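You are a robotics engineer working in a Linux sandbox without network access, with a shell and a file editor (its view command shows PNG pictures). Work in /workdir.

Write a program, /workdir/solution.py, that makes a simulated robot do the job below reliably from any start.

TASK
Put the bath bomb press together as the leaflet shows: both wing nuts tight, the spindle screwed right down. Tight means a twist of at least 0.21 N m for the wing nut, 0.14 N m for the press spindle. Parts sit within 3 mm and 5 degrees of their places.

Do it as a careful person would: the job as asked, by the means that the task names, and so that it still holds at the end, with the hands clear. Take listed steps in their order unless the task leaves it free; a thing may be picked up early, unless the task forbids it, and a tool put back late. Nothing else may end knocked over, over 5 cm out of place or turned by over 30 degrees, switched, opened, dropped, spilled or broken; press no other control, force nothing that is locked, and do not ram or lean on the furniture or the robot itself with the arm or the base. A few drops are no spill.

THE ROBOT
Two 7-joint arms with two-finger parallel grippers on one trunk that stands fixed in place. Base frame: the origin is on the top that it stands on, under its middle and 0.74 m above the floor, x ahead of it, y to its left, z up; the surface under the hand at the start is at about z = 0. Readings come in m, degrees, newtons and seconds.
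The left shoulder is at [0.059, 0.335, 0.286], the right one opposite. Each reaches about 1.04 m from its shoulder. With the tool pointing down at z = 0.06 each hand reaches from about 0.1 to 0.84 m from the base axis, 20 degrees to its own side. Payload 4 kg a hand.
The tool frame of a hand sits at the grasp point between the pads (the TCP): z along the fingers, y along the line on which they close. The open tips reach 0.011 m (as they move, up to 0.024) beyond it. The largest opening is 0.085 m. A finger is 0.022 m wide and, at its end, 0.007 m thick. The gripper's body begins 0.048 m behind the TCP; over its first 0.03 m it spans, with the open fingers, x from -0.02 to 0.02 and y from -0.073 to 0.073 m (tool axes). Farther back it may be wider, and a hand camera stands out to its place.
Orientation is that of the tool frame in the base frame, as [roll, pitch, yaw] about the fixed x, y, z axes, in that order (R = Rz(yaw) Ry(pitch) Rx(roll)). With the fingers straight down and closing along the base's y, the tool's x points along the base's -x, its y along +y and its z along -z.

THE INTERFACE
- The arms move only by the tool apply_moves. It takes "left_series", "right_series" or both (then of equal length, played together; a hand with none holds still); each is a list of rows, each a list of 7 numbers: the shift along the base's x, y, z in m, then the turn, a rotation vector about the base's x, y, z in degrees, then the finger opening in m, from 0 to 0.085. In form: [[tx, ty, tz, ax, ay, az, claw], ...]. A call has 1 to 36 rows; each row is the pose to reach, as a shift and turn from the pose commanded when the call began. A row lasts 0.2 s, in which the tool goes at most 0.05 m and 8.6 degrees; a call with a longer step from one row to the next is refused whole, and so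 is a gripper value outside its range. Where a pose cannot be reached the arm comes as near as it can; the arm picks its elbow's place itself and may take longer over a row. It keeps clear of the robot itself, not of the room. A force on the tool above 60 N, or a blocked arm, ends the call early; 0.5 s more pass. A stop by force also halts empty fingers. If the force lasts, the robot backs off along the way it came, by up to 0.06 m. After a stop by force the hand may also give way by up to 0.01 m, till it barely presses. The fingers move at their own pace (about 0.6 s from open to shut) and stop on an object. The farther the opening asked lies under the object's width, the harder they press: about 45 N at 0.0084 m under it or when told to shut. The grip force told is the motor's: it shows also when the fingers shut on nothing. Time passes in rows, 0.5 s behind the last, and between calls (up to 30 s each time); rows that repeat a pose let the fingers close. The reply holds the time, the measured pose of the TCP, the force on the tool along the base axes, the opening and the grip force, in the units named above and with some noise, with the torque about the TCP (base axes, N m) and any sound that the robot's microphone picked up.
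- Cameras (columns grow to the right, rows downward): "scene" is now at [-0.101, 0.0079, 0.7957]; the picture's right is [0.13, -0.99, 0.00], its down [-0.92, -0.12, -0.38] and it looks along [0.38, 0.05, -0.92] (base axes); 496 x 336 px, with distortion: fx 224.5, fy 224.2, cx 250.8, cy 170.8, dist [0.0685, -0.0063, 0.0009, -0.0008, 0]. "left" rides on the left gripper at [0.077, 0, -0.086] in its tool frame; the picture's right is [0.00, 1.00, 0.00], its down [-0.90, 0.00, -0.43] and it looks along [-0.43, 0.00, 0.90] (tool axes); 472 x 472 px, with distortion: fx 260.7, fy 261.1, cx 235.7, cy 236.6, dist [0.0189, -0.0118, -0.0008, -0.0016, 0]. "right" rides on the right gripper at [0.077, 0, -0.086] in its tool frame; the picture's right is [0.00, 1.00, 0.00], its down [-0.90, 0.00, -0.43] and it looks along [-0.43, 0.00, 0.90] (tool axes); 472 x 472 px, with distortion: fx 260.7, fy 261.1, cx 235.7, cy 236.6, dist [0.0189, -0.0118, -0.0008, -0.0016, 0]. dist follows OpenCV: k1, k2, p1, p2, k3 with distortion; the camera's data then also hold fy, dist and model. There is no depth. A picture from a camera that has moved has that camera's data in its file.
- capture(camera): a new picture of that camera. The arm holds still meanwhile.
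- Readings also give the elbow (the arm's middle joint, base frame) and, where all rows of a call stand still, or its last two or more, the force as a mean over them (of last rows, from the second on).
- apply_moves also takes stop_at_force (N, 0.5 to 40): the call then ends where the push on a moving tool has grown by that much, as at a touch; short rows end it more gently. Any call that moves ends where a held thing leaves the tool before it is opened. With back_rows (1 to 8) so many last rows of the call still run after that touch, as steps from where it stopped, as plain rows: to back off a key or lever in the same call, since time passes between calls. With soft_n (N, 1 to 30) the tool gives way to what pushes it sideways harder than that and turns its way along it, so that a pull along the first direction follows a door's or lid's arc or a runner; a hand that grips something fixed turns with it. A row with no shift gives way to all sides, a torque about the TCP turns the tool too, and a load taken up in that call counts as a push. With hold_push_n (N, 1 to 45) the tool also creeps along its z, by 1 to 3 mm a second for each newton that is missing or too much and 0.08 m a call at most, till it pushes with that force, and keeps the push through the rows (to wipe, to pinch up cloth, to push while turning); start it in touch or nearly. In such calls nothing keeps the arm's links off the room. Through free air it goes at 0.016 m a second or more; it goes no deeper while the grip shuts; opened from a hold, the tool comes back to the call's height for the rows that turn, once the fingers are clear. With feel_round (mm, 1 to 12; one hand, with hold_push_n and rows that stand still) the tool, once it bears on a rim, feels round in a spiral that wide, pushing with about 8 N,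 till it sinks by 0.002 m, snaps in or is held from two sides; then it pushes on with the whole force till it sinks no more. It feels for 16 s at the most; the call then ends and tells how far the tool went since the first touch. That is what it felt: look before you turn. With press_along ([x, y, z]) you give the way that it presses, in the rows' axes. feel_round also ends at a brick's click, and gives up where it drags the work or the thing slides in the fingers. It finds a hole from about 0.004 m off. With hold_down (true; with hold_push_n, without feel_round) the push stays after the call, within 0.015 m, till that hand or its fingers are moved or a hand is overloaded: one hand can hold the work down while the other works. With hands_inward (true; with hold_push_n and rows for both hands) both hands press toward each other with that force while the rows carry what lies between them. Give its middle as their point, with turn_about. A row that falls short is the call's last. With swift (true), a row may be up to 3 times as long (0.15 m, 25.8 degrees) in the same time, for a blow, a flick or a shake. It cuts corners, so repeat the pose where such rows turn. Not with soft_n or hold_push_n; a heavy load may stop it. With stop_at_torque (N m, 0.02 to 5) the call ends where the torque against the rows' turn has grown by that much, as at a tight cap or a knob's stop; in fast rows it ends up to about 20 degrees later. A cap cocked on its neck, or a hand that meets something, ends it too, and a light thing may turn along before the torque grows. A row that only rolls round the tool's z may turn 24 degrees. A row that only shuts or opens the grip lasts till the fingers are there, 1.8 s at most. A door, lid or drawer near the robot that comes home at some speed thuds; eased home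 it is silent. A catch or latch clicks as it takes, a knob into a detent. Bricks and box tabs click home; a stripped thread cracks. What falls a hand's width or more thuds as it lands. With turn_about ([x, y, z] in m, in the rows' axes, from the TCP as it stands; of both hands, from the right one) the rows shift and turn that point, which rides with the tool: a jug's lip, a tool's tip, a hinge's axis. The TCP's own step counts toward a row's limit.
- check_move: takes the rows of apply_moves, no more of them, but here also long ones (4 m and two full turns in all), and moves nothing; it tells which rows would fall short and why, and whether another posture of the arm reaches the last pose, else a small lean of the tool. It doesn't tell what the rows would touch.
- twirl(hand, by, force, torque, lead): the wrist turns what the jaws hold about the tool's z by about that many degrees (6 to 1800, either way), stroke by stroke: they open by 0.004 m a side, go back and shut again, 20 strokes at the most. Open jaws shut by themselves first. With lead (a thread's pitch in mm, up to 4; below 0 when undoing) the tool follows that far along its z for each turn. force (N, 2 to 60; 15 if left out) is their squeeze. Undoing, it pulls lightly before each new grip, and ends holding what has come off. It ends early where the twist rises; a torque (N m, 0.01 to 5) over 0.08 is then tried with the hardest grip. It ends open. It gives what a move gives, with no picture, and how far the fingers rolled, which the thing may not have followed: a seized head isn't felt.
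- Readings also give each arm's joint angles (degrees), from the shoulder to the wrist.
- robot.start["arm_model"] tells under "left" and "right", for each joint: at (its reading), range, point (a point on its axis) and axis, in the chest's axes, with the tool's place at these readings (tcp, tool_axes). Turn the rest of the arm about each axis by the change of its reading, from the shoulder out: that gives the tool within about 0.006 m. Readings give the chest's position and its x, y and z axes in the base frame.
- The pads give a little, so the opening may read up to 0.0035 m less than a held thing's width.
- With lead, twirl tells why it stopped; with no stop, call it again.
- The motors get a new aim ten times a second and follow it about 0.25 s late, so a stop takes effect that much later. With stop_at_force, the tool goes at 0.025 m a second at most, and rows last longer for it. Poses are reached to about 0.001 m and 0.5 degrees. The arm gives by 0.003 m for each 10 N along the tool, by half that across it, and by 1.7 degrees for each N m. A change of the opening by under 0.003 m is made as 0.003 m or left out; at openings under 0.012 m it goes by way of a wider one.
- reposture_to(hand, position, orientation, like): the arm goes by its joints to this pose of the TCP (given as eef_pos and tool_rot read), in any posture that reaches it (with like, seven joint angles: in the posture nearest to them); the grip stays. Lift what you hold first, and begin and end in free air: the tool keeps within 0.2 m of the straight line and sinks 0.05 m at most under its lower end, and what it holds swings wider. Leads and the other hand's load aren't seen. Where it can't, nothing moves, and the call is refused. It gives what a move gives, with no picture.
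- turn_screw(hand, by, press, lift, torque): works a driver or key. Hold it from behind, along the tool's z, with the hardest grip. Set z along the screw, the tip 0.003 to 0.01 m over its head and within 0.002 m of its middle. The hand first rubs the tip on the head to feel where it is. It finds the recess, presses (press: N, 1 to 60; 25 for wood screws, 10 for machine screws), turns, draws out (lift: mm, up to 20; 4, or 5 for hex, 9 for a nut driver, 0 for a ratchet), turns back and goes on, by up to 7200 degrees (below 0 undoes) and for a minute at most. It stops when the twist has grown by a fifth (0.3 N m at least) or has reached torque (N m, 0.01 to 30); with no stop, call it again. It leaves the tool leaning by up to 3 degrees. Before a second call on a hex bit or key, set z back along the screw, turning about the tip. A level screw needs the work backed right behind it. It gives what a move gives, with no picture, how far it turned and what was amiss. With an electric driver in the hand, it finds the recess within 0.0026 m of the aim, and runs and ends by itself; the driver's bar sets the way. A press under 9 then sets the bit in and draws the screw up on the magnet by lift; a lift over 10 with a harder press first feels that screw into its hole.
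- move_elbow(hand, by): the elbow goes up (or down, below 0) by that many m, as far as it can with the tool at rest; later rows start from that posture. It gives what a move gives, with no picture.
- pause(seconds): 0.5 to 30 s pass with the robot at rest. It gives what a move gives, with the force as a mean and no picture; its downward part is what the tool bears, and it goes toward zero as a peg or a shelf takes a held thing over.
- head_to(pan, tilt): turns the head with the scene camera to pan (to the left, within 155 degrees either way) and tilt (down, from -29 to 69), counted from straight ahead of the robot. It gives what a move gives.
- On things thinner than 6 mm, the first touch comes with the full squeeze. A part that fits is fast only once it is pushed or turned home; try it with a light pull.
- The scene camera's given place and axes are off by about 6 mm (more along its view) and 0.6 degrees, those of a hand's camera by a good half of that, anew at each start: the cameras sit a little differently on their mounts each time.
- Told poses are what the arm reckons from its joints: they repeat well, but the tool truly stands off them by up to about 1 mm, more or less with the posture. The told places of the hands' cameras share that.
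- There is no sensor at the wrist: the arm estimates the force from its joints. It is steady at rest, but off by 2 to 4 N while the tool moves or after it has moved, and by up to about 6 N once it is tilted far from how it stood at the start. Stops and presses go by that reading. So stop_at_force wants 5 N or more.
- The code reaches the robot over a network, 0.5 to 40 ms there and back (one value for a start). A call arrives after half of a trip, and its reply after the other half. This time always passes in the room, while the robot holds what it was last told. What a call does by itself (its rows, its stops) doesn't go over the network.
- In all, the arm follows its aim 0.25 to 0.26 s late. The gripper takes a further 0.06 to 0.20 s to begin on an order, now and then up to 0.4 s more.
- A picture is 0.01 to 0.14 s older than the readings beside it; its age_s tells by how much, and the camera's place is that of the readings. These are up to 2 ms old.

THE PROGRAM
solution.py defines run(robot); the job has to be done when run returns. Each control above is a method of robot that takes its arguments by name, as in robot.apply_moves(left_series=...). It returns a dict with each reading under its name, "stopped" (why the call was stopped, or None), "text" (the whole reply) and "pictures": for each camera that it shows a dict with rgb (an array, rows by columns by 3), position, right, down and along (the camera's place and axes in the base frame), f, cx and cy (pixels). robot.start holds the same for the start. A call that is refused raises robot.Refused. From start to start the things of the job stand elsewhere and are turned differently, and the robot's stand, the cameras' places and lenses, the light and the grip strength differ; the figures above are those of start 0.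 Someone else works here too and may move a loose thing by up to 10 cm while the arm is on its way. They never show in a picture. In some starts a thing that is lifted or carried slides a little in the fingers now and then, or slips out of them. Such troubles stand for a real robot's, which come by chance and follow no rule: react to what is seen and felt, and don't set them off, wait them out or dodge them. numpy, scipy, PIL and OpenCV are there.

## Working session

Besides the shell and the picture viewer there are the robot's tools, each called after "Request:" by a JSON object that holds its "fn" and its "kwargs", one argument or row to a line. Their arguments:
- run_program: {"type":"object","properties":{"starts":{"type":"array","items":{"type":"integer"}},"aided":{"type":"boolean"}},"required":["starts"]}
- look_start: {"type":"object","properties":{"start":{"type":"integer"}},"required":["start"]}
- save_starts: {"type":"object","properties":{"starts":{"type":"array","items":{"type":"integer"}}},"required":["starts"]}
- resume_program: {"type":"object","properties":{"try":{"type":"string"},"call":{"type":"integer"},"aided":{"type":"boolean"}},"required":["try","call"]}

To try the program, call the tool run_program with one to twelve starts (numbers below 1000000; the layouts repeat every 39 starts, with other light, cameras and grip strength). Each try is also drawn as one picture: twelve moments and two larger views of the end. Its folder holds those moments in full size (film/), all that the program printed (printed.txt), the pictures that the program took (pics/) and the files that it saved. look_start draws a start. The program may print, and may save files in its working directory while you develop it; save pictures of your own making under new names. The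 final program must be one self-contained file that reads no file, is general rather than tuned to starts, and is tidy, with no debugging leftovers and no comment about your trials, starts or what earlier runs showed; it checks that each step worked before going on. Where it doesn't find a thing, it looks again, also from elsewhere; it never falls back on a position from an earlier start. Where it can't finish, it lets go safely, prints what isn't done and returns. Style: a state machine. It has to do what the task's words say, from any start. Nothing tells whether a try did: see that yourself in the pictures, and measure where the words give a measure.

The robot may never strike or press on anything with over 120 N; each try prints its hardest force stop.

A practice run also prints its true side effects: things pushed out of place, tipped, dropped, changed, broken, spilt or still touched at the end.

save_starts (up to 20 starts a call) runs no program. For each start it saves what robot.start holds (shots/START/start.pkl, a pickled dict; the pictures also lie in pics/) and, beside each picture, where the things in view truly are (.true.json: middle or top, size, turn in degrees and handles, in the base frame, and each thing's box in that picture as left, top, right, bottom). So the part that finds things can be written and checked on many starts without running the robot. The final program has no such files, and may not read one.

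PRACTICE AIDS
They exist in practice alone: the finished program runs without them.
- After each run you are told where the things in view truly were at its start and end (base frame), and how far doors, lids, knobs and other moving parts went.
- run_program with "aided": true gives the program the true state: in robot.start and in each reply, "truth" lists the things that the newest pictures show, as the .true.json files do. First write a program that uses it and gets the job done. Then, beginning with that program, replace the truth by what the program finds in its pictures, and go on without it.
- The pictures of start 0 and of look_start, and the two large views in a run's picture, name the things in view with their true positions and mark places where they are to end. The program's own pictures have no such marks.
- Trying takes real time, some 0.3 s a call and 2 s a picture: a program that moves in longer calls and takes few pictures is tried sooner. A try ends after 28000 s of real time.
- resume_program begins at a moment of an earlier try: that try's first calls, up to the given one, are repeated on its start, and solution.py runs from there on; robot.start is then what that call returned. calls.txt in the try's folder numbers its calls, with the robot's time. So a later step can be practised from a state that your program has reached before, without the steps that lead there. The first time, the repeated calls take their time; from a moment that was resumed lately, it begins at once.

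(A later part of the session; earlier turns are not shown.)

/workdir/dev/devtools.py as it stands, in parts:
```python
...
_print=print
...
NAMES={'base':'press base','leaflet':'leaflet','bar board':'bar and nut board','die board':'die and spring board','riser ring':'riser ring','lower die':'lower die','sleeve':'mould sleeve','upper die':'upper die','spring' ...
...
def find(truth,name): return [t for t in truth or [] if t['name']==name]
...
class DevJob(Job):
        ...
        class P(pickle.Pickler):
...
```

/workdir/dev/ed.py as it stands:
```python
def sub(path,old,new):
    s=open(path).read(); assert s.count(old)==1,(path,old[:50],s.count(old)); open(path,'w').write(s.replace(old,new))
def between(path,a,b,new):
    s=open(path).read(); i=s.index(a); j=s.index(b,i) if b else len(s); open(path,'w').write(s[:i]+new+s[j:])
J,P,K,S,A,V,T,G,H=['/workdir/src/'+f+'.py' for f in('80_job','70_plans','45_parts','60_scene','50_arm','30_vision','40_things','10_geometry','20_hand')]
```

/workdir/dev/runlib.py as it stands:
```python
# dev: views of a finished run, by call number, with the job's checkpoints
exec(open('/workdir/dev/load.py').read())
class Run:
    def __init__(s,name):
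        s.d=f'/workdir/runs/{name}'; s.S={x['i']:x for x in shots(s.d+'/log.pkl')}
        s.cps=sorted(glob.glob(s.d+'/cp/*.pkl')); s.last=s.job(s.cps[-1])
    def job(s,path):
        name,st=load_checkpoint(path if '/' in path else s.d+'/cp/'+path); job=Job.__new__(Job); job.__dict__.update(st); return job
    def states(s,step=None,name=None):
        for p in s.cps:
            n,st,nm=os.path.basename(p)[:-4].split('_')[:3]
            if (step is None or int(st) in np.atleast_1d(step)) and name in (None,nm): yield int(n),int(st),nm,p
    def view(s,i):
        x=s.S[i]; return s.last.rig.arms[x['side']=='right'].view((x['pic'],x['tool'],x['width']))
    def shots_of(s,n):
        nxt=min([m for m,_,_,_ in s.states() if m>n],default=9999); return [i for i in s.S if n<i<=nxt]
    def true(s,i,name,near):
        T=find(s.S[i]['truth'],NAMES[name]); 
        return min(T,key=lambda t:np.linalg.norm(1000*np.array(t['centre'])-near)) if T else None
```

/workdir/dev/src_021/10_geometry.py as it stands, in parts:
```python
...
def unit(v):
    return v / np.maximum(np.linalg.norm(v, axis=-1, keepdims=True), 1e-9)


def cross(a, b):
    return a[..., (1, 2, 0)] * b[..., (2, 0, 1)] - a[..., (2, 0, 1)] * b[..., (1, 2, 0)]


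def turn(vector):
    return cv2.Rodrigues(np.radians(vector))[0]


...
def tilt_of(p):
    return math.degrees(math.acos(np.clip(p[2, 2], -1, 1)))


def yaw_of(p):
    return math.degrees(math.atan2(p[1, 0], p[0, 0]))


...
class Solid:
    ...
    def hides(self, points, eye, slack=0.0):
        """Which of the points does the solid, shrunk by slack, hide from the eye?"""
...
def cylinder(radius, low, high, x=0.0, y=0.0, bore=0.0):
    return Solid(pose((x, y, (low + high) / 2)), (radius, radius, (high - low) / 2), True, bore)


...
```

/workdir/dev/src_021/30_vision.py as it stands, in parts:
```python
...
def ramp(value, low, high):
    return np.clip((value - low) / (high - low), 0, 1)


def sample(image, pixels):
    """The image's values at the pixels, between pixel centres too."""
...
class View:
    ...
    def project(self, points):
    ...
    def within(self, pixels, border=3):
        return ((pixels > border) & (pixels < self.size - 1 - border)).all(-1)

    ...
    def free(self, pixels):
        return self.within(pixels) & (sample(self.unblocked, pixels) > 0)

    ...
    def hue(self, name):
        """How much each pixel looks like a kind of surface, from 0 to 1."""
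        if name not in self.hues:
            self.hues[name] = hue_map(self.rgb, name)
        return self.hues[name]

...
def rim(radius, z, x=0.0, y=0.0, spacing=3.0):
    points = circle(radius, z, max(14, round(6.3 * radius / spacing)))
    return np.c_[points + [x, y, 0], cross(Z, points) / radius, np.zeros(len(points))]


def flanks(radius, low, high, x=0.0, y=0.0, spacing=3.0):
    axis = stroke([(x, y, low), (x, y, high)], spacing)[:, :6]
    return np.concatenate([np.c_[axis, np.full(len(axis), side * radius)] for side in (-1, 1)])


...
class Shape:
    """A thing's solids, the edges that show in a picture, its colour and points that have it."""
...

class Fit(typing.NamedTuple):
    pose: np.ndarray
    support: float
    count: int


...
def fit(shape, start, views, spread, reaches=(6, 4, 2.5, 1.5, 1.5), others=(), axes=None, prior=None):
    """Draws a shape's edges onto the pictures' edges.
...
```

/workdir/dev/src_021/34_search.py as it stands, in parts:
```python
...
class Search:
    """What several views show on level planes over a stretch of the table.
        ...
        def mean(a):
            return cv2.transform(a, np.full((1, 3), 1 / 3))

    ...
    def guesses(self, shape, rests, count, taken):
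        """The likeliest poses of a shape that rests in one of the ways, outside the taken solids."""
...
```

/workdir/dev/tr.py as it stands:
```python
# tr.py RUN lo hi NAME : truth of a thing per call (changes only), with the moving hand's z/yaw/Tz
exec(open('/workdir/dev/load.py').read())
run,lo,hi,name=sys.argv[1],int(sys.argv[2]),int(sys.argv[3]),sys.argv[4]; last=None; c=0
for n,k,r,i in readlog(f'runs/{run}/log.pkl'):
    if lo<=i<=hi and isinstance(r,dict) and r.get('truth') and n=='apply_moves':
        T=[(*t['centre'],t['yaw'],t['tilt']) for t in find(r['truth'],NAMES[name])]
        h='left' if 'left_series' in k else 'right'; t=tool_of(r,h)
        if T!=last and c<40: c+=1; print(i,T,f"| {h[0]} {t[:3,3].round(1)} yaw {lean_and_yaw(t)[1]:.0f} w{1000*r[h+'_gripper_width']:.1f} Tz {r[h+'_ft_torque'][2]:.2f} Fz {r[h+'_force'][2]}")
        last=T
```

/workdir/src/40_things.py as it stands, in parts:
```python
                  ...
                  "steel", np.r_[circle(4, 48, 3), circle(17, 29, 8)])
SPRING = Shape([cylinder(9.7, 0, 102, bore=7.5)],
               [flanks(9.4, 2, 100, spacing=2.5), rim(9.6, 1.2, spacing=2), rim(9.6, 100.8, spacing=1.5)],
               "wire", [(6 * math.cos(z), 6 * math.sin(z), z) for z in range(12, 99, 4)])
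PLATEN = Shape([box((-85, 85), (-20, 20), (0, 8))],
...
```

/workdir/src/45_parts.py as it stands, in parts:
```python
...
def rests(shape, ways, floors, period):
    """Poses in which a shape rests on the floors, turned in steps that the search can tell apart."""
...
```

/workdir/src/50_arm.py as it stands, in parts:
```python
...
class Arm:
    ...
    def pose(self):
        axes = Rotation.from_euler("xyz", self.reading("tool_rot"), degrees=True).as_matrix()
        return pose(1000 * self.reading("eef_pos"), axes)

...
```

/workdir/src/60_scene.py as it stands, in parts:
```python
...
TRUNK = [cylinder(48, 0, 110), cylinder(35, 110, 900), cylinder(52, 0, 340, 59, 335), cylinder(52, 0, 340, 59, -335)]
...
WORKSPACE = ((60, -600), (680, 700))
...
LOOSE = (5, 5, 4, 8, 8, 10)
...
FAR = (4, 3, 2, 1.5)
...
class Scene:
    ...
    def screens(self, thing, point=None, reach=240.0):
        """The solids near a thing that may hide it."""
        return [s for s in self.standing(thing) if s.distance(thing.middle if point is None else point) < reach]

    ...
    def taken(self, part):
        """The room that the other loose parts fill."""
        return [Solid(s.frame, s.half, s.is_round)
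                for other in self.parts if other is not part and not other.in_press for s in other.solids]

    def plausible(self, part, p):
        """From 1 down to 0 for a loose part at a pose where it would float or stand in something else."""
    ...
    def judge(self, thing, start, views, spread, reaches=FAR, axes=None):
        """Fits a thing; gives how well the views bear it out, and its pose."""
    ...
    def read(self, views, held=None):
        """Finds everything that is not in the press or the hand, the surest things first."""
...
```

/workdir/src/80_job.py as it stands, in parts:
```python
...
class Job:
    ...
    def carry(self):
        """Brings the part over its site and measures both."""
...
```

```bash
cd /workdir; python3 dev/tr.py 024_start2 250 660 spring | cut -c1-170 | head -14; python3 dev/tr.py 024_start19 150 800 spring | cut -c1-170 | head -24; cat > dev/m.py <<'E'
# m.py RUN pattern... : montage of fits -> /tmp/m.jpg
import sys,glob,cv2,numpy as np
run=sys.argv[1]; lo,hi=int(sys.argv[2]),int(sys.argv[3]); what=sys.argv[4] if len(sys.argv)>4 else ''
T=[]
for f in sorted(glob.glob(f'/workdir/runs/{run}/fits/*{what}.jpg')):
    n=int(f.split('/')[-1][:4])
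    if lo<=n<=hi:
        im=cv2.imread(f)
        for k in range(im.shape[1]//300):
            t=im[:,300*k:300*k+300].copy(); cv2.putText(t,f.split('/')[-1][:-4],(3,14),0,.45,(0,255,255),1); T.append(t)
T=T[:15]; W=5 if len(T)>8 else min(4,len(T)); T+=[0*T[0]]*(-len(T)%W)
cv2.imwrite('/tmp/m.jpg',np.vstack([np.hstack(T[i:i+W]) for i in range(0,len(T),W)]))
E
python3 dev/m.py 024_start2 300 380 seen
```

```text
250 [(0.178, 0.135, 0.067, -84.0, 0), (0.348, 0.499, 0.059, -78.0, 0)] | l [348.4 498.2 103.9] yaw 120 w19.2 Tz 0.16 Fz 0.8
251 [(0.178, 0.135, 0.067, -84.0, 0), (0.349, 0.499, 0.096, -78.0, 0)] | l [348.9 498.5 141.4] yaw 120 w19.2 Tz -0.07 Fz -1.7
253 [(0.178, 0.135, 0.067, -84.0, 0), (0.313, 0.261, 0.013, -59.0, 93)] | l [330.4 289.3 234. ] yaw 60 w9.1 Tz -0.05 Fz 0.4
254 [(0.178, 0.135, 0.067, -84.0, 0), (0.336, 0.239, 0.01, 126.0, 90)] | l [330.6 289.1 233.7] yaw 60 w30.0 Tz -0.07 Fz -1.3
308 [(0.178, 0.135, 0.067, -84.0, 0)] | l [ 220.7 -148.8  106.5] yaw -90 w85.2 Tz 0.07 Fz -0.7
318 [(0.178, 0.135, 0.067, -84.0, 0), (0.336, 0.239, 0.01, 126.0, 90)] | r [232.2 -81.9 137.2] yaw -90 w85.2 Tz 0.08 Fz -0.5
423 [(0.178, 0.135, 0.067, -84.0, 0)] | l [ 218.7 -155.5  110.8] yaw 90 w85.2 Tz 0.17 Fz -0.4
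437 [(0.178, 0.135, 0.067, -84.0, 0), (0.336, 0.239, 0.01, 126.0, 90)] | l [389.4 320.3 330. ] yaw 60 w85.2 Tz 0.10 Fz -0.1
499 [(0.178, 0.135, 0.067, -84.0, 0)] | l [222.4 -81.5 111.5] yaw 90 w85.2 Tz 0.17 Fz -0.5
514 [(0.178, 0.135, 0.067, -84.0, 0), (0.336, 0.239, 0.01, 126.0, 90)] | l [349.6 360.8 329.9] yaw -70 w85.2 Tz 0.13 Fz -0.3
562 [(0.178, 0.135, 0.067, -84.0, 0)] | r [ 300.3 -539.6  331.3] yaw -50 w85.2 Tz 0.08 Fz -0.2
584 [(0.178, 0.135, 0.067, -84.0, 0), (0.336, 0.239, 0.01, 126.0, 90)] | l [359.6 269.6 330.2] yaw -0 w85.2 Tz 0.15 Fz -1.7
639 [(0.178, 0.135, 0.067, -84.0, 0)] | l [ 216.5 -181.3  102.4] yaw -90 w60.5 Tz 0.04 Fz -1.1
151 [(0.381, 0.285, 0.059, -73.0, 0), (0.359, 0.357, 0.059, -73.0, 0)] | r [267.2 254.1 103.2] yaw -42 w34.4 Tz 0.10 Fz 0.6
187 [(0.381, 0.285, 0.084, -78.0, 1), (0.359, 0.357, 0.059, -73.0, 0)] | l [380.8 285.  142.4] yaw -93 w18.8 Tz -0.22 Fz -0.5
189 [(0.385, 0.224, 0.019, -27.0, 88), (0.359, 0.356, 0.059, -73.0, 0)] | l [373.7 153.4 200.7] yaw -72 w10.0 Tz -0.19 Fz 0.4
190 [(0.388, 0.223, 0.017, -20.0, 90), (0.359, 0.356, 0.059, -73.0, 0)] | l [373.9 153.5 200.6] yaw -72 w30.0 Tz -0.20 Fz 0.4
336 [(0.388, 0.223, 0.017, -20.0, 90), (0.359, 0.356, 0.097, -73.0, 0)] | l [358.1 355.9 142. ] yaw 100 w19.2 Tz -0.13 Fz -2.4
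338 [(0.388, 0.223, 0.017, -20.0, 90), (0.364, -0.073, 0.254, -178.0, 0)] | l [364.1 -72.5 298.6] yaw -5 w19.2 Tz -0.21 Fz -0.1
341 [(0.388, 0.223, 0.017, -20.0, 90), (0.363, -0.071, 0.233, -113.0, 1)] | l [362.9 -71.7 278.3] yaw 60 w19.2 Tz -0.11 Fz -0.9
343 [(0.388, 0.223, 0.017, -20.0, 90), (0.364, -0.071, 0.222, -113.0, 0)] | l [363.5 -71.4 267. ] yaw 60 w19.2 Tz -0.02 Fz 0.1
344 [(0.388, 0.223, 0.017, -20.0, 90), (0.364, -0.072, 0.099, -113.0, 0)] | l [363.6 -72.  143.5] yaw 60 w19.2 Tz 0.08 Fz 1.2
345 [(0.388, 0.223, 0.017, -20.0, 90), (0.364, -0.072, 0.083, -113.0, 0)] | l [363.6 -72.4 128.1] yaw 60 w19.2 Tz -0.03 Fz -0.1
346 [(0.388, 0.223, 0.017, -20.0, 90), (0.364, -0.072, 0.067, -108.0, 0)] | l [363.6 -72.4 128.1] yaw 60 w30.4 Tz -0.02 Fz 0.3
366 [(0.388, 0.222, 0.018, -14.0, 90), (0.364, -0.072, 0.067, -108.0, 0)] | l [387.9 223.3  35.1] yaw -105 w19.6 Tz -0.15 Fz -0.5
367 [(0.387, 0.222, 0.056, -14.0, 90), (0.364, -0.072, 0.067, -108.0, 0)] | l [387.3 223.7  73.1] yaw -105 w19.6 Tz 0.01 Fz 0.3
369 [(0.5, 0.307, 0.024, -14.0, 90), (0.364, -0.072, 0.067, -108.0, 0)] | l [499.6 308.6  41.5] yaw -105 w19.6 Tz -0.13 Fz -0.5
371 [(0.5, 0.307, 0.016, -14.0, 90), (0.364, -0.072, 0.067, -108.0, 0)] | l [500.6 308.   32.9] yaw -105 w19.6 Tz -0.16 Fz -1.4
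372 [(0.5, 0.308, 0.01, -14.0, 90), (0.364, -0.072, 0.067, -108.0, 0)] | l [500.5 309.1  27.4] yaw -105 w19.6 Tz -0.19 Fz 1.4
373 [(0.506, 0.306, 0.01, -14.0, 90), (0.364, -0.072, 0.067, -108.0, 0)] | l [500.5 309.1  27.3] yaw -105 w31.2 Tz -0.18 Fz 0.8
374 [(0.496, 0.309, 0.01, -14.0, 90), (0.364, -0.072, 0.067, -108.0, 0)] | l [500.2 308.6  62.8] yaw -105 w31.2 Tz -0.16 Fz -0.9
397 [(0.495, 0.309, 0.01, -15.0, 90), (0.364, -0.072, 0.067, -108.0, 0)] | l [495.  309.1  27.2] yaw 75 w19.2 Tz 0.03 Fz 1.2
398 [(0.496, 0.309, 0.048, -15.0, 90), (0.364, -0.072, 0.067, -108.0, 0)] | l [495.6 309.6  65.7] yaw 75 w19.2 Tz -0.20 Fz -1.0
400 [(0.5, 0.388, 0.024, -13.0, 90), (0.364, -0.072, 0.067, -108.0, 0)] | l [499.4 387.9  41.5] yaw 75 w19.2 Tz -0.20 Fz -0.1
402 [(0.5, 0.388, 0.017, -13.0, 90), (0.364, -0.072, 0.067, -108.0, 0)] | l [499.9 388.3  34.2] yaw 75 w19.2 Tz -0.19 Fz 0.5
403 [(0.501, 0.388, 0.01, -13.0, 90), (0.364, -0.072, 0.067, -108.0, 0)] | l [500.7 388.5  27.5] yaw 76 w19.2 Tz -0.15 Fz 4.0
404 [(0.5, 0.389, 0.01, -14.0, 90), (0.364, -0.072, 0.067, -108.0, 0)] | l [500.  388.2  25.7] yaw 75 w30.0 Tz -0.12 Fz 0.7
```

```bash
cd /workdir; python3 dev/show.py 024_start19 4 5 | cut -c1-420 | head -24; python3 dev/m.py 024_start2 300 380 seen
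```

```text
== 024_start19

4 LOC spring [171 t247] seen 0.74 e[0.1 0.3 0.] t0.0/0 plan left cost 5.1 w 20 lean 0 yaw -93 to base True |appr179 seen 0.69 e[-0.0 -0.3 -0.0] t0.0/0 |gras182 gripped 19.2 34.3 |carr187 stop 189 row 6: the held thing left the tool SETBACK the left arm did not arrive |reco189
4 SUR spring [191 t270]
4 LOC spring [231 t312] seen 0.19 e[-76.5 -599.8 4.4] t85.6/90 seen 0.21 e[-175.5 -518.1 3.3] t84.3/90
4 LOC spring [245 t360] seen 0.33 e[-182.4 -502.1 0.4] t90.0/90 seen 0.23 e[-174.8 -536.5 4.2] t85.6/90 plan left cost 21.1 w 20 lean 0 yaw 15 to table False |appr261 seen 0.03 e[-173.8 -536.1 4.2] t85.6/90
4 LOC spring [264 t399] seen 0.21 e[-174.6 -533.9 3.9] t86.3/90 seen 0.35 e[-197.1 -543.1 -0.2] t90.0/90 |nudg280 SETBACK there is no way to take the spring |reco280
4 SUR spring [281 t430]
4 LOC spring [321 t473] seen 0.77 e[-0.3 0.3 -0.] t0.0/0 plan left cost 5.6 w 20 lean 0 yaw 100 to base True |appr328 seen 0.59 e[-0.4 -0.2 0.0] t0.0/0 |gras331 gripped 19.2 33.7 |carr336 held 0.68 held 0.85 base 0.77 |inse342 inserted 0.3 [0.1 -0.9] [0.1 1.2 -0.1] |rele345 |veri347 base 0.77 seen 0.69 e[-0.3 0.5 0.3] t0.3/0
5 LOC spring [353 t542] seen 0.38 e[-0.0 0.9 0.4] t90.0/90 plan left cost 11.0 w 21 lean 0 yaw -105 to table False |appr359 seen 0.36 e[0.2 0.3 0.3] t90.0/90 |gras362 gripped 19.6 32.9 |carr367 held 0.33 e[-0.4 2.0 -3.1] t89.7/90 |inse370 inserted -2.5 [0.4 0.7] [0. 0.2 1.4] |rele372
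5 LOC spring [374 t574] seen 0.28 e[4.7 -25.7 41.2] t1.3/90 seen 0.33 e[0.3 0.3 -0.6] t90.0/90 plan left cost 9.5 w 19 lean 0 yaw 75 to table False |appr388 seen 0.41 e[-0.2 0.8 -0.6] t90.0/90 |gras393 gripped 19.2 39.3 |carr398 held 0.44 e[-0.5 0.7 -4.2] t90.0/90 |inse401 inserted -3.5 [0.6 0.4] [0.3 0. 4.] |rele403
5 LOC spring [405 t625] seen 0.35 e[-1.0 -1.2 -0.5] t90.0/90 plan left cost 9.3 w 19 lean 0 yaw 75 to table False |appr411 seen 0.35 e[-0.8 -0.2 -0.6] t90.0/90 |gras414 gripped 19.6 35.3 stop 419 row 7: the held thing left the tool SETBACK the spring is not in the fingers |reco419
5 SUR spring [421 t647]
5 LOC spring [455 t682] seen 0.24 e[-126.7 -300.6 -49.3] t90.0/0 seen 0.14 e[-15.8 -301.7 -13.7] t1.7/0 SETBACK the spring is not where it was |reco471
5 SUR spring [472 t735]
5 LOC spring [512 t782] seen 0.22 e[-59.2 -298.9 -49.5] t90.0/0 seen 0.22 e[-149.2 -234.4 -46.9] t85.8/0
5 LOC spring [526 t827] seen 0.21 e[-153.2 -234.1 -42.8] t82.3/0 seen 0.42 e[-167.1 -246.1 -47.8] t87.7/0 |nudg542 SETBACK there is no way to take the spring |reco542
5 SUR spring [543 t866]
5 LOC spring [584 t907] seen 0.35 e[-142.4 -295.7 -45.8] t85.7/0 |nudg591 SETBACK there is no way to take the spring |reco591
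5 SUR spring [592 t941]
5 LOC spring [626 t978] seen 0.20 e[-36.5 -333.6 -8.1] t2.8/0 seen 0.14 e[-15.4 -301.6 -8.3] t5.1/0 SETBACK the spring is not where it was |reco640
5 SUR spring [641 t1024]
5 LOC spring [682 t1072] seen 0.07 e[28.9 255.2 41.9] t9.6/90 seen 0.07 e[28.9 255.2 41.9] t9.6/90 seen 0.10 e[55.8 210.6 41.3] t2.2/90 SETBACK the spring is not where it was |reco697
5 SUR spring [698 t1122]
```

View /tmp/m.jpg

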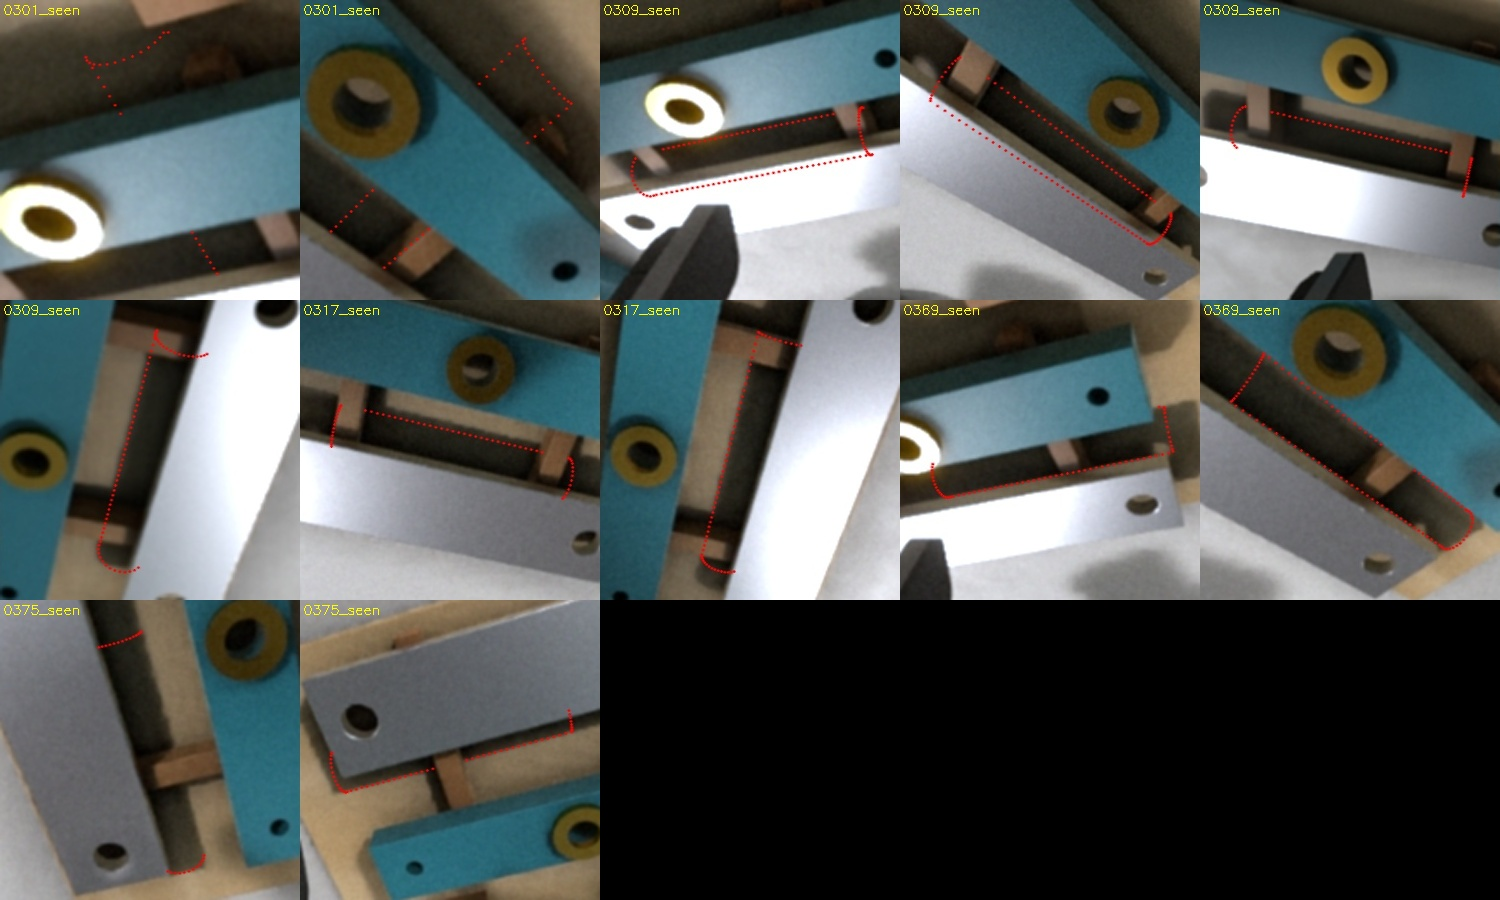

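```bash
cd /workdir; cat src/34_search.py; cat > /tmp/a.py <<'E'
exec(open('/workdir/dev/runlib.py').read())
T=[]
for name,lo,hi,c in (('024_start2',255,295,(336,239,10)),('024_start19',191,231,(388,223,17)),('024_start19',421,455,(512,380,10)),('024_start19',353,362,(388,223,17)),('024_start19',405,414,(500,389,10))):
    r=Run(name); k=0
    for i in r.S:
        if lo<i<=hi:
            v=r.view(i); p=v.project(np.array([c],float))
            if v.free(p)[0] and v.within(p,25)[0] and k<3:
                k+=1; h=50 if hi-lo>20 else 100; x0,y0=np.clip(p[0]-h,0,472-2*h).astype(int)
                a=np.clip(v.rgb[y0:y0+2*h,x0:x0+2*h,::-1]*190,0,255).astype(np.uint8); b=(v.hue('wire')[y0:y0+2*h,x0:x0+2*h]*255).astype(np.uint8)
                T.append(np.vstack([cv2.resize(a,(220,220),interpolation=cv2.INTER_CUBIC),cv2.resize(cv2.cvtColor(b,8),(220,220))]))
T+=[0*T[0]]*(-len(T)%7); cv2.imwrite('/tmp/m.jpg',np.vstack([np.hstack(T[i:i+7]) for i in range(0,len(T),7)]))
E
python3 /tmp/a.py
```

```text
# ---------------------------------------------------------------- searching the table

class Search:
    """What several views show on level planes over a stretch of the table.

    A thing's edges and colour agree between the views only on the planes where they truly lie.
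    """

    CELL, LEVEL, BORDER = 2.0, 4.0, 20

    def __init__(self, views, low, high, screens):
        self.views, self.screens = views, screens
        self.corner = np.array(low, float) - self.CELL * self.BORDER
        coarse = np.ceil(((np.array(high) - low) / self.CELL + 2 * self.BORDER) / 4).astype(int)
        self.shape = tuple(4 * coarse)
        steps = [self.corner[k] + self.CELL * (4 * np.arange(coarse[k]) + 1.5) for k in (0, 1)]
        self.lattice = np.stack(np.meshgrid(*steps, [0.0], indexing="ij"), -1)[:, :, 0]
        self.planes = {}

    def plane(self, level, hue):
        """A hue on one plane; for no hue the edges, as a vector at twice their normal's angle."""
        if (level, hue) not in self.planes:
            total, weights = 0.0, 0.4
            points = self.lattice + Z * level * self.LEVEL
            for view in self.views:
                pixels = view.project(points)
                weight = view.free(pixels) * ramp(unit(view.eye - points)[..., 2], 0.55, 0.85)
                for solid in self.screens:
                    weight[weight > 0] *= ~solid.hides(points[weight > 0], view.eye)
                pixels, weight = (cv2.resize(a.astype(np.float32), self.shape[::-1]) for a in (pixels, weight))
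                image = cv2.remap(view.hue(hue) if hue else view.rgb, pixels, None, cv2.INTER_LINEAR)
                total = total + weight * (image if hue else self.edge_field(image))
                weights = weights + weight
            self.planes[level, hue] = np.round(127 * total / weights).astype(np.int8)
        return self.planes[level, hue]

    @staticmethod
    def edge_field(image):
        def mean(a):
            return cv2.transform(a, np.full((1, 3), 1 / 3))

        dx, dy = cv2.Sobel(image, -1, 0, 1, scale=0.25), cv2.Sobel(image, -1, 1, 0, scale=0.25)
        xx, yy, xy = mean(dx * dx), mean(dy * dy), mean(dx * dy)
        strength = xx + yy + (0.09 * (mean(image) + 0.25)) ** 2
        return np.stack([cv2.GaussianBlur(a / strength, (0, 0), 0.8) for a in (xx - yy, 2 * xy)])

    def gather(self, cells, points, hue):
        """The planes' values under the points, set off from each cell."""
        offsets = np.round(points[:, :2] / self.CELL).astype(int) @ [self.shape[1], 1]
        for offset, height in zip(offsets, points[:, 2]):
            plane = self.plane(round(height / self.LEVEL), hue)
            yield plane.reshape(*plane.shape[:-2], -1).take(cells + offset, axis=-1, mode="clip")

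    def likely_cells(self, shape, p):
        """Every other cell round which the shape's hue shows, and some edge."""
        marks = carry(p, shape.marks)
        level = round(marks[:, 2].mean() / self.LEVEL)
        spread = max(2.0, np.abs(marks[:, :2]).mean() / self.CELL)
        coloured = cv2.GaussianBlur(self.plane(level, shape.hue).astype(np.float32), (0, 0), spread)
        busy = cv2.GaussianBlur(np.hypot(*self.plane(level, None).astype(np.float32)), (0, 0), spread)
        likely = np.zeros(self.shape, bool)
        inner = (slice(self.BORDER, -self.BORDER, 2),) * 2
        likely[inner] = ((coloured > 6) & (busy > 4))[inner]
        return np.flatnonzero(likely)

    def guesses(self, shape, rests, count, taken):
        """The likeliest poses of a shape that rests in one of the ways, outside the taken solids."""
        centre = shape.marks.mean(0)
        rests = [shifted(p, -carry(p, centre) * [1, 1, 0]) for p in rests]
        cells = functools.reduce(np.union1d, (self.likely_cells(shape, p) for p in (rests[0], rests[-1])))
        places = self.corner + self.CELL * np.stack(np.unravel_index(cells, self.shape), 1)
        for solid in taken:
            vacant = solid.distance(np.c_[places, np.full(len(cells), carry(rests[0], centre)[2])]) > 3
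            cells, places = cells[vacant], places[vacant]
        best, which = np.zeros(len(cells)), np.zeros(len(cells), int)
        for index, p in enumerate(rests):
            points, tangents = shape.plan(p)
            double = 2 * np.arctan2(tangents[:, 1], tangents[:, 0])
            wanted = -np.stack([np.cos(double), np.sin(double)], 1).astype(np.float32)
            edges = sum(w @ values for w, values in zip(wanted, self.gather(cells, points, None)))
            colour = sum(v.astype(np.float32) for v in self.gather(cells, carry(p, shape.marks), shape.hue))
            score = np.maximum(edges / len(points) + 10, 0) * colour / len(shape.marks)
            which[score > best] = index
            best = np.maximum(best, score)
        found = []
        while len(found) < count and best.any():
            top = best.argmax()
            found.append(shifted(rests[which[top]], [*places[top], 0]))
            best[np.linalg.norm(places - places[top], axis=1) < 18] = 0
        return found
```

View /tmp/m.jpg

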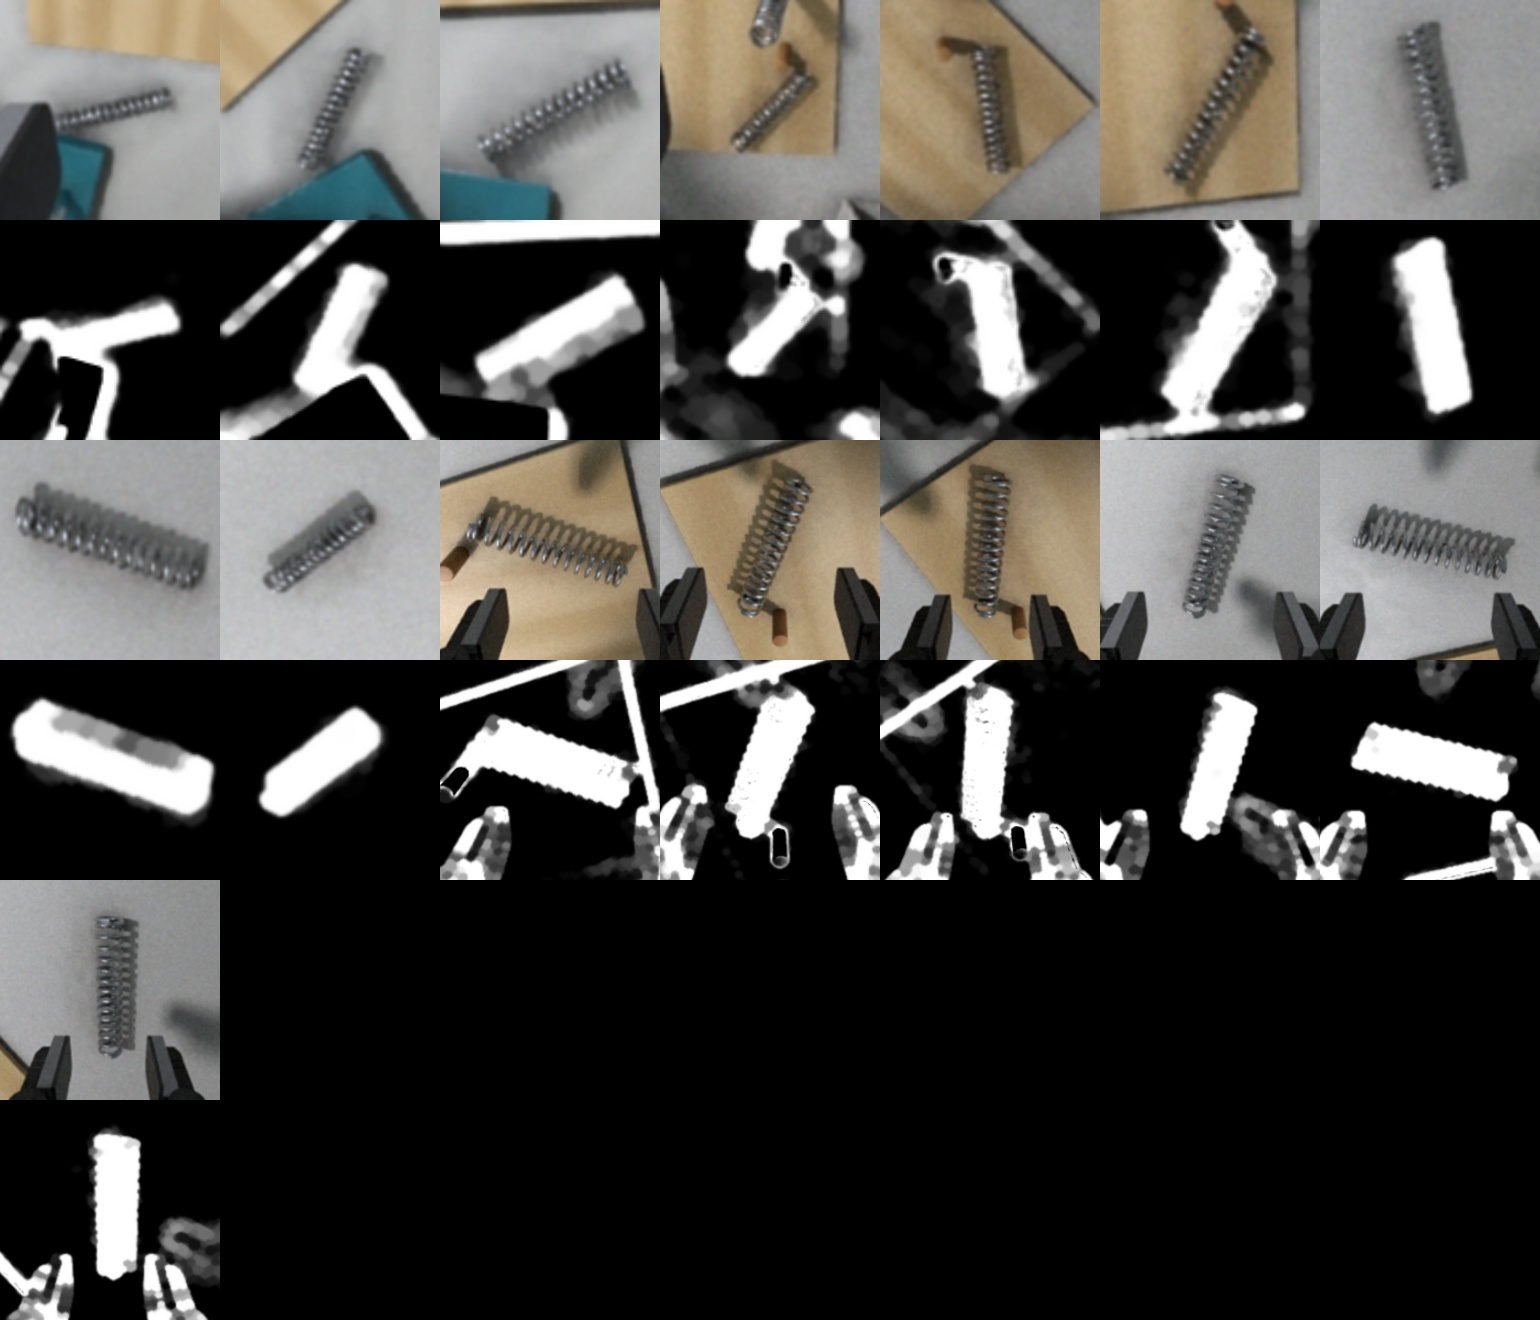

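```bash
cd /workdir; cat > /tmp/a.py <<'E'
exec(open('/workdir/dev/runlib.py').read())
def profiles(p,v):
    z=np.arange(9,93,.5); ax=carry(p,z[:,None]*Z); a=p[:3,2]; t=v.eye-ax; t=unit(t-np.outer(t@a,a)); s=cross(t,a[None])
    ang=np.radians([-60,-30,0,30,60]); pts=ax[None]+8.6*(np.cos(ang)[:,None,None]*t+np.sin(ang)[:,None,None]*s)
    px=v.project(pts); g=np.log(sample(v.rgb,px).mean(-1)+.1); return z,g,v.free(px).mean(),np.linalg.norm(px[2,-1]-px[2,0])/84
for name,lo,hi,c,yaw,tilt in (('024_start2',255,295,(336,239,10),126,90),('024_start19',353,362,(388,223,17),-20,90),('024_start19',171,179,(381,285,59),0,0),('024_start19',0,40,(381,285,59),0,0),('024_start2',309,317,(232,-83,17),-14,90)):
    r=Run(name); R=turn(Z*yaw)@turn(X*tilt); p=pose(np.array(c)-R@SPRING.middle,R); _print(name,lo)
    for i in r.S:
        if lo<i<=hi:
            v=r.view(i); z,g,fr,sc=profiles(p,v)
            if fr<.9: continue
            g=g-cv2.GaussianBlur(g,(0,1),12); w=np.hanning(len(z)); P=np.arange(2.6,12,.1); A=np.array([np.abs((g*w*np.exp(2j*np.pi*z/q)).sum(1)).mean()*2/w.sum() for q in P])
            _print('  ',i,f'px/mm {sc:.2f} peak {P[A.argmax()]:.1f} amp {A.max():.3f} med {np.median(A):.3f} rms {g.std():.3f}',A[[8,36,38,40,42,44,46]].round(3)*1000)
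E
python3 /tmp/a.py
```

```text
024_start2 255
   264 px/mm 0.52 peak 7.3 amp 0.063 med 0.016 rms 0.061 [ 1. 10. 13. 22. 39. 53. 61.]
   267 px/mm 0.56 peak 7.1 amp 0.092 med 0.013 rms 0.086 [ 3. 13. 30. 55. 77. 90. 91.]
   270 px/mm 0.75 peak 7.1 amp 0.083 med 0.016 rms 0.094 [ 5. 10. 27. 51. 72. 83. 81.]
   273 px/mm 0.88 peak 7.1 amp 0.118 med 0.014 rms 0.104 [  9.  15.  33.  65.  95. 114. 118.]
   276 px/mm 0.57 peak 7.2 amp 0.045 med 0.013 rms 0.056 [ 2.  7. 12. 22. 34. 42. 45.]
   287 px/mm 0.44 peak 7.1 amp 0.026 med 0.012 rms 0.057 [ 1.  5. 10. 16. 22. 25. 25.]
   290 px/mm 0.68 peak 7.2 amp 0.088 med 0.014 rms 0.081 [ 3. 16. 26. 49. 70. 85. 88.]
024_start19 353
   356 px/mm 1.47 peak 6.9 amp 0.158 med 0.015 rms 0.167 [ 53.  75. 109. 139. 156. 156. 142.]
   359 px/mm 1.25 peak 7.3 amp 0.145 med 0.018 rms 0.188 [ 37.  74.  95. 103. 111. 127. 142.]
   362 px/mm 1.23 peak 7.2 amp 0.197 med 0.017 rms 0.200 [ 19.  57.  85. 120. 157. 187. 197.]
024_start19 171
   176 px/mm 0.54 peak 7.2 amp 0.055 med 0.014 rms 0.078 [ 3. 14. 16. 27. 40. 51. 55.]
   179 px/mm 0.51 peak 7.4 amp 0.052 med 0.015 rms 0.071 [ 3.  9. 12. 18. 30. 41. 49.]
024_start19 0
   9 px/mm 0.32 peak 11.9 amp 0.031 med 0.007 rms 0.050 [2. 3. 4. 5. 7. 8. 9.]
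   12 px/mm 0.11 peak 11.9 amp 0.002 med 0.000 rms 0.018 [0. 1. 1. 0. 0. 0. 0.]
   15 px/mm 0.36 peak 10.9 amp 0.027 med 0.011 rms 0.048 [ 2.  6.  7.  8.  9. 10. 11.]
   18 px/mm 0.38 peak 7.2 amp 0.025 med 0.012 rms 0.056 [ 1.  5. 10. 15. 21. 24. 25.]
024_start2 309
   314 px/mm 1.42 peak 11.9 amp 0.017 med 0.010 rms 0.153 [ 7.  9.  9.  8.  8. 10. 11.]
   317 px/mm 1.34 peak 9.6 amp 0.017 med 0.008 rms 0.149 [ 6.  9. 10. 10.  9.  7.  7.]
```

```bash
cd /workdir; cat > /tmp/e.py <<'E'
exec(open('/workdir/dev/ed.py').read())
sub(V,"class Fit(typing.NamedTuple):",'''class Coil(Shape):
    """A spring, which is told from other things by the even pitch of its turns."""

    PITCH, RADIUS = 7.14, 8.6
    HEIGHTS = np.arange(9, 93, 0.5)

    def plan(self, p, most=60):
        if abs(p[2, 2]) > 0.5:
            return super().plan(p, most)
        axis = carry(p, np.outer(np.linspace(4, 98, 32), Z))
        return axis + 5 * Z, np.tile(cross(Z, p[:3, 2]), (len(axis), 1))

    def colour_match(self, p, views, others=()):
        axis, window = carry(p, np.outer(self.HEIGHTS, Z)), np.hanning(len(self.HEIGHTS))
        scores, weights = [0.7], [0.25]
        for view in views:
            side = unit(cross(view.eye - axis, p[:3, 2]))
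            front = cross(p[:3, 2], side)
            lines = view.project(np.stack([axis + self.RADIUS * (math.cos(a) * front + math.sin(a) * side)
                                           for a in np.radians((-60, -30, 0, 30, 60))]))
            seen = view.free(lines[2])
            for solid in others:
                seen[seen] = ~solid.hides((axis + self.RADIUS * front)[seen], view.eye)
            shades = np.log(sample(view.rgb, lines).mean(-1) + 0.1)
            waves = (shades - cv2.blur(shades, (29, 1))) * np.exp(2j * np.pi * self.HEIGHTS / self.PITCH)
            depth = 2 * np.abs(waves @ (window * seen)).mean() / (window @ seen + 1)
            scale = np.linalg.norm(lines[2, -1] - lines[2, 0]) / np.ptp(self.HEIGHTS)
            scores.append(1.5 * ramp(depth, 0.015, max(0.03, 0.09 * scale - 0.01)))
            weights.append(ramp(scale, 0.38, 0.6) * ramp(seen.mean(), 0.4, 0.8))
        return super().colour_match(p, views, others) * np.average(scores, weights=weights)


class Fit(typing.NamedTuple):''')
sub(T,'''SPRING = Shape([cylinder(9.7, 0, 102, bore=7.5)],
               [flanks(9.4, 2, 100, spacing=2.5), rim(9.6, 1.2, spacing=2), rim(9.6, 100.8, spacing=1.5)],
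               "wire",''','''SPRING = Coil([cylinder(9.7, 0, 102, bore=7.5)],
              [flanks(9.4, 2, 100, spacing=2.5), rim(9.6, 1.2, spacing=2), rim(9.6, 100.8, spacing=1.5)],
              "wire",''')
E
python3 /tmp/e.py; cat > dev/resurvey.py <<'E'
# resurvey.py RUN : redo every survey of a run offline, compare with truth
exec(open('/workdir/dev/runlib.py').read())
for name in sys.argv[1:]:
    r=Run(name)
    for n,st,nm,p in r.states(name='survey'):
        job=r.job(p); ids=r.shots_of(n)
        if not ids: continue
        views=[r.view(i) for i in ids]; t0=time.time(); job.scene.read(views,job.part if job.held is not None else None); th=[t for i in ids for t in r.S[i]['truth'] or []]; o=''
        for x in job.scene.parts:
            if x.in_press: continue
            T=find(th,NAMES[x.name])
            if x.pose is None: o+=f' {x.name}:LOST'; continue
            if not T: o+=f' {x.name}:?'; continue
            e=min(np.linalg.norm((x.middle-1000*np.array(t['centre']))[:2]) for t in T)
            if e>5 or x.name==os.environ.get('P'): o+=f' {x.name}:e{e:.0f} t{tilt_of(x.pose):.0f} m{job.scene.judge(x,x.pose,views,LOOSE)[0]:.2f}'
        _print(name,n,f'{time.time()-t0:.0f}s',o,flush=True)
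E
export P=spring; (python3 dev/resurvey.py 024_start2 > /tmp/o1 & python3 dev/resurvey.py 024_start19 > /tmp/o2; wait); cat /tmp/o1 /tmp/o2
```

```text
024_start2 0 33s  spring:e3 t1 m0.75 spring:e1 t0 m0.49
024_start2 255 24s  spring:e290 t84 m0.19
024_start2 318 28s  spring:LOST
024_start2 376 27s  spring:e287 t88 m0.22
024_start2 425 34s  spring:LOST
024_start2 501 40s  spring:e284 t89 m0.22
024_start2 573 25s  spring:e288 t87 m0.34
024_start19 0 23s  spring:e1 t0 m0.38 spring:e2 t0 m0.39
024_start19 191 26s  spring:e1 t1 m0.70 spring:e563 t87 m0.09
024_start19 281 26s  spring:e1 t0 m0.64 spring:e583 t85 m0.19
024_start19 421 25s  spring:e1 t1 m0.34
024_start19 472 34s  spring:e0 t0 m0.33
024_start19 543 35s  spring:e1 t1 m0.35
024_start19 592 25s  spring:e291 t6 m0.28
024_start19 641 25s  spring:e214 t2 m0.25
024_start19 698 28s  spring:e1 t1 m0.27
024_start19 754 19s  spring:e1 t0 m0.30
```

```bash
cd /workdir; cat > /tmp/a.py <<'E'
exec(open('/workdir/dev/runlib.py').read())
for name,n,c,yaw in (('024_start2',255,(336,239,10),126),('024_start2',318,(336,239,10),126),('024_start19',191,(388,223,17),-20),('024_start19',592,(512,380,10),-16)):
    r=Run(name); nxt=[p for m,st,nm,p in r.states() if m>n][0]; job=r.job(nxt); views=[r.view(i) for i in r.shots_of(n)]; sc=job.scene
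    part=[x for x in sc.parts if x.name=='spring' and not x.in_press][-1]; part.pose=None
    R=turn(Z*yaw)@turn(X*90); p=pose(np.array(c)-R@SPRING.middle,R); f=fit(SPRING,p,views,LOOSE,FAR,sc.screens(part,np.array(c)))
    _print(name,n,'true',round(f.support,2),round(SPRING.colour_match(f.pose,views,sc.screens(part,np.array(c))),2),'unfitted',round(SPRING.colour_match(p,views,sc.screens(part,np.array(c))),2),round(sc.plausible(part,f.pose),2),carry(f.pose,SPRING.middle).round())
    S_=Search(views,*WORKSPACE,TRUNK+sc.leaflet.solids)
    for g in S_.guesses(SPRING,rests(SPRING,[(90,0)],(0.,8.),0),4,[*TRUNK,*sc.leaflet.solids,*sc.taken(part)]):
        m,q=sc.judge(part,g,views,LOOSE); _print('   ',carry(g,SPRING.middle).round(),round(yaw_of(g)),round(m,2),carry(q,SPRING.middle).round(),round(SPRING.colour_match(q,views,sc.screens(part,q[:3,3])),2))
E
python3 /tmp/a.py
```

```text
024_start2 255 true 0.5 1.42 unfitted 1.42 1.0 [336. 239.   9.]
    [265. -95.  18.] 70 0.0 [262. -97.  19.] 0.34
    [265. -75.  10.] 70 0.0 [260. -71.   4.] 0.25
    [ 257. -115.   10.] 70 0.07 [ 249. -114.    8.] 0.27
    [ 225. -155.   18.] 70 0.16 [ 220. -148.   19.] 0.62
024_start2 318 true 0.36 1.44 unfitted 1.44 1.0 [336. 238.   8.]
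    [267. -93.  18.] -110 0.0 [274. -96.  17.] 0.23
    [ 257. -115.   18.] 70 0.0 [ 252. -116.   20.] 0.34
    [ 255. -149.   18.] -100 0.0 [ 260. -149.   16.] 0.62
    [229. -11.  18.] 70 0.0 [228. -13.  11.] 0.69
024_start19 191 true 0.47 1.45 unfitted 1.45 1.0 [388. 225.  14.]
    [ 233. -316.   10.] 90 0.14 [ 224. -316.    7.] 0.53
    [ 229. -297.   10.] 100 0.0 [ 219. -299.    5.] 0.46
    [ 217. -245.   10.] 100 0.12 [ 208. -248.    7.] 0.47
    [ 229. -277.   18.] 100 0.0 [ 224. -275.   18.] 0.88
024_start19 592 true 0.54 1.34 unfitted 1.32 1.0 [514. 381.   7.]
    [ 237. -313.   18.] 100 0.0 [ 233. -312.   21.] 0.44
    [ 229. -293.   10.] 100 0.11 [ 222. -288.   11.] 0.48
    [ 217. -245.   10.] 100 0.16 [ 208. -246.    8.] 0.42
    [ 313. -379.   10.] 80 0.08 [ 311. -377.   13.] 0.39
```

```bash
cd /workdir; cat > /tmp/a.py <<'E'
exec(open('/workdir/dev/runlib.py').read())
def coil(rgb):
    g=rgb.mean(-1); disc=cv2.getStructuringElement(cv2.MORPH_ELLIPSE,(7,7))
    a,b=(cv2.GaussianBlur(cv2.morphologyEx(g,op,disc),(0,0),2.2) for op in (cv2.MORPH_TOPHAT,cv2.MORPH_BLACKHAT))
    return np.minimum(a,b)/(cv2.GaussianBlur(g,(0,0),2)+.5)
T=[]
for name,ids in (('024_start2',(273,287)),('024_start19',(9,18)),('024_start19',(203,209))):
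    r=Run(name)
    for i in ids:
        i=min(r.S,key=lambda j:abs(j-i)); v=r.view(i); c=coil(v.rgb)
        T.append(np.vstack([np.clip(v.rgb[:300,40:432,::-1]*190,0,255).astype(np.uint8),cv2.cvtColor((ramp(c,.008,.04)[:300,40:432]*255).astype(np.uint8),8)]))
cv2.imwrite('/tmp/m.jpg',np.vstack([np.hstack(T[:3]),np.hstack(T[3:])]))
E
python3 /tmp/a.py
```

```text
(no output)
```

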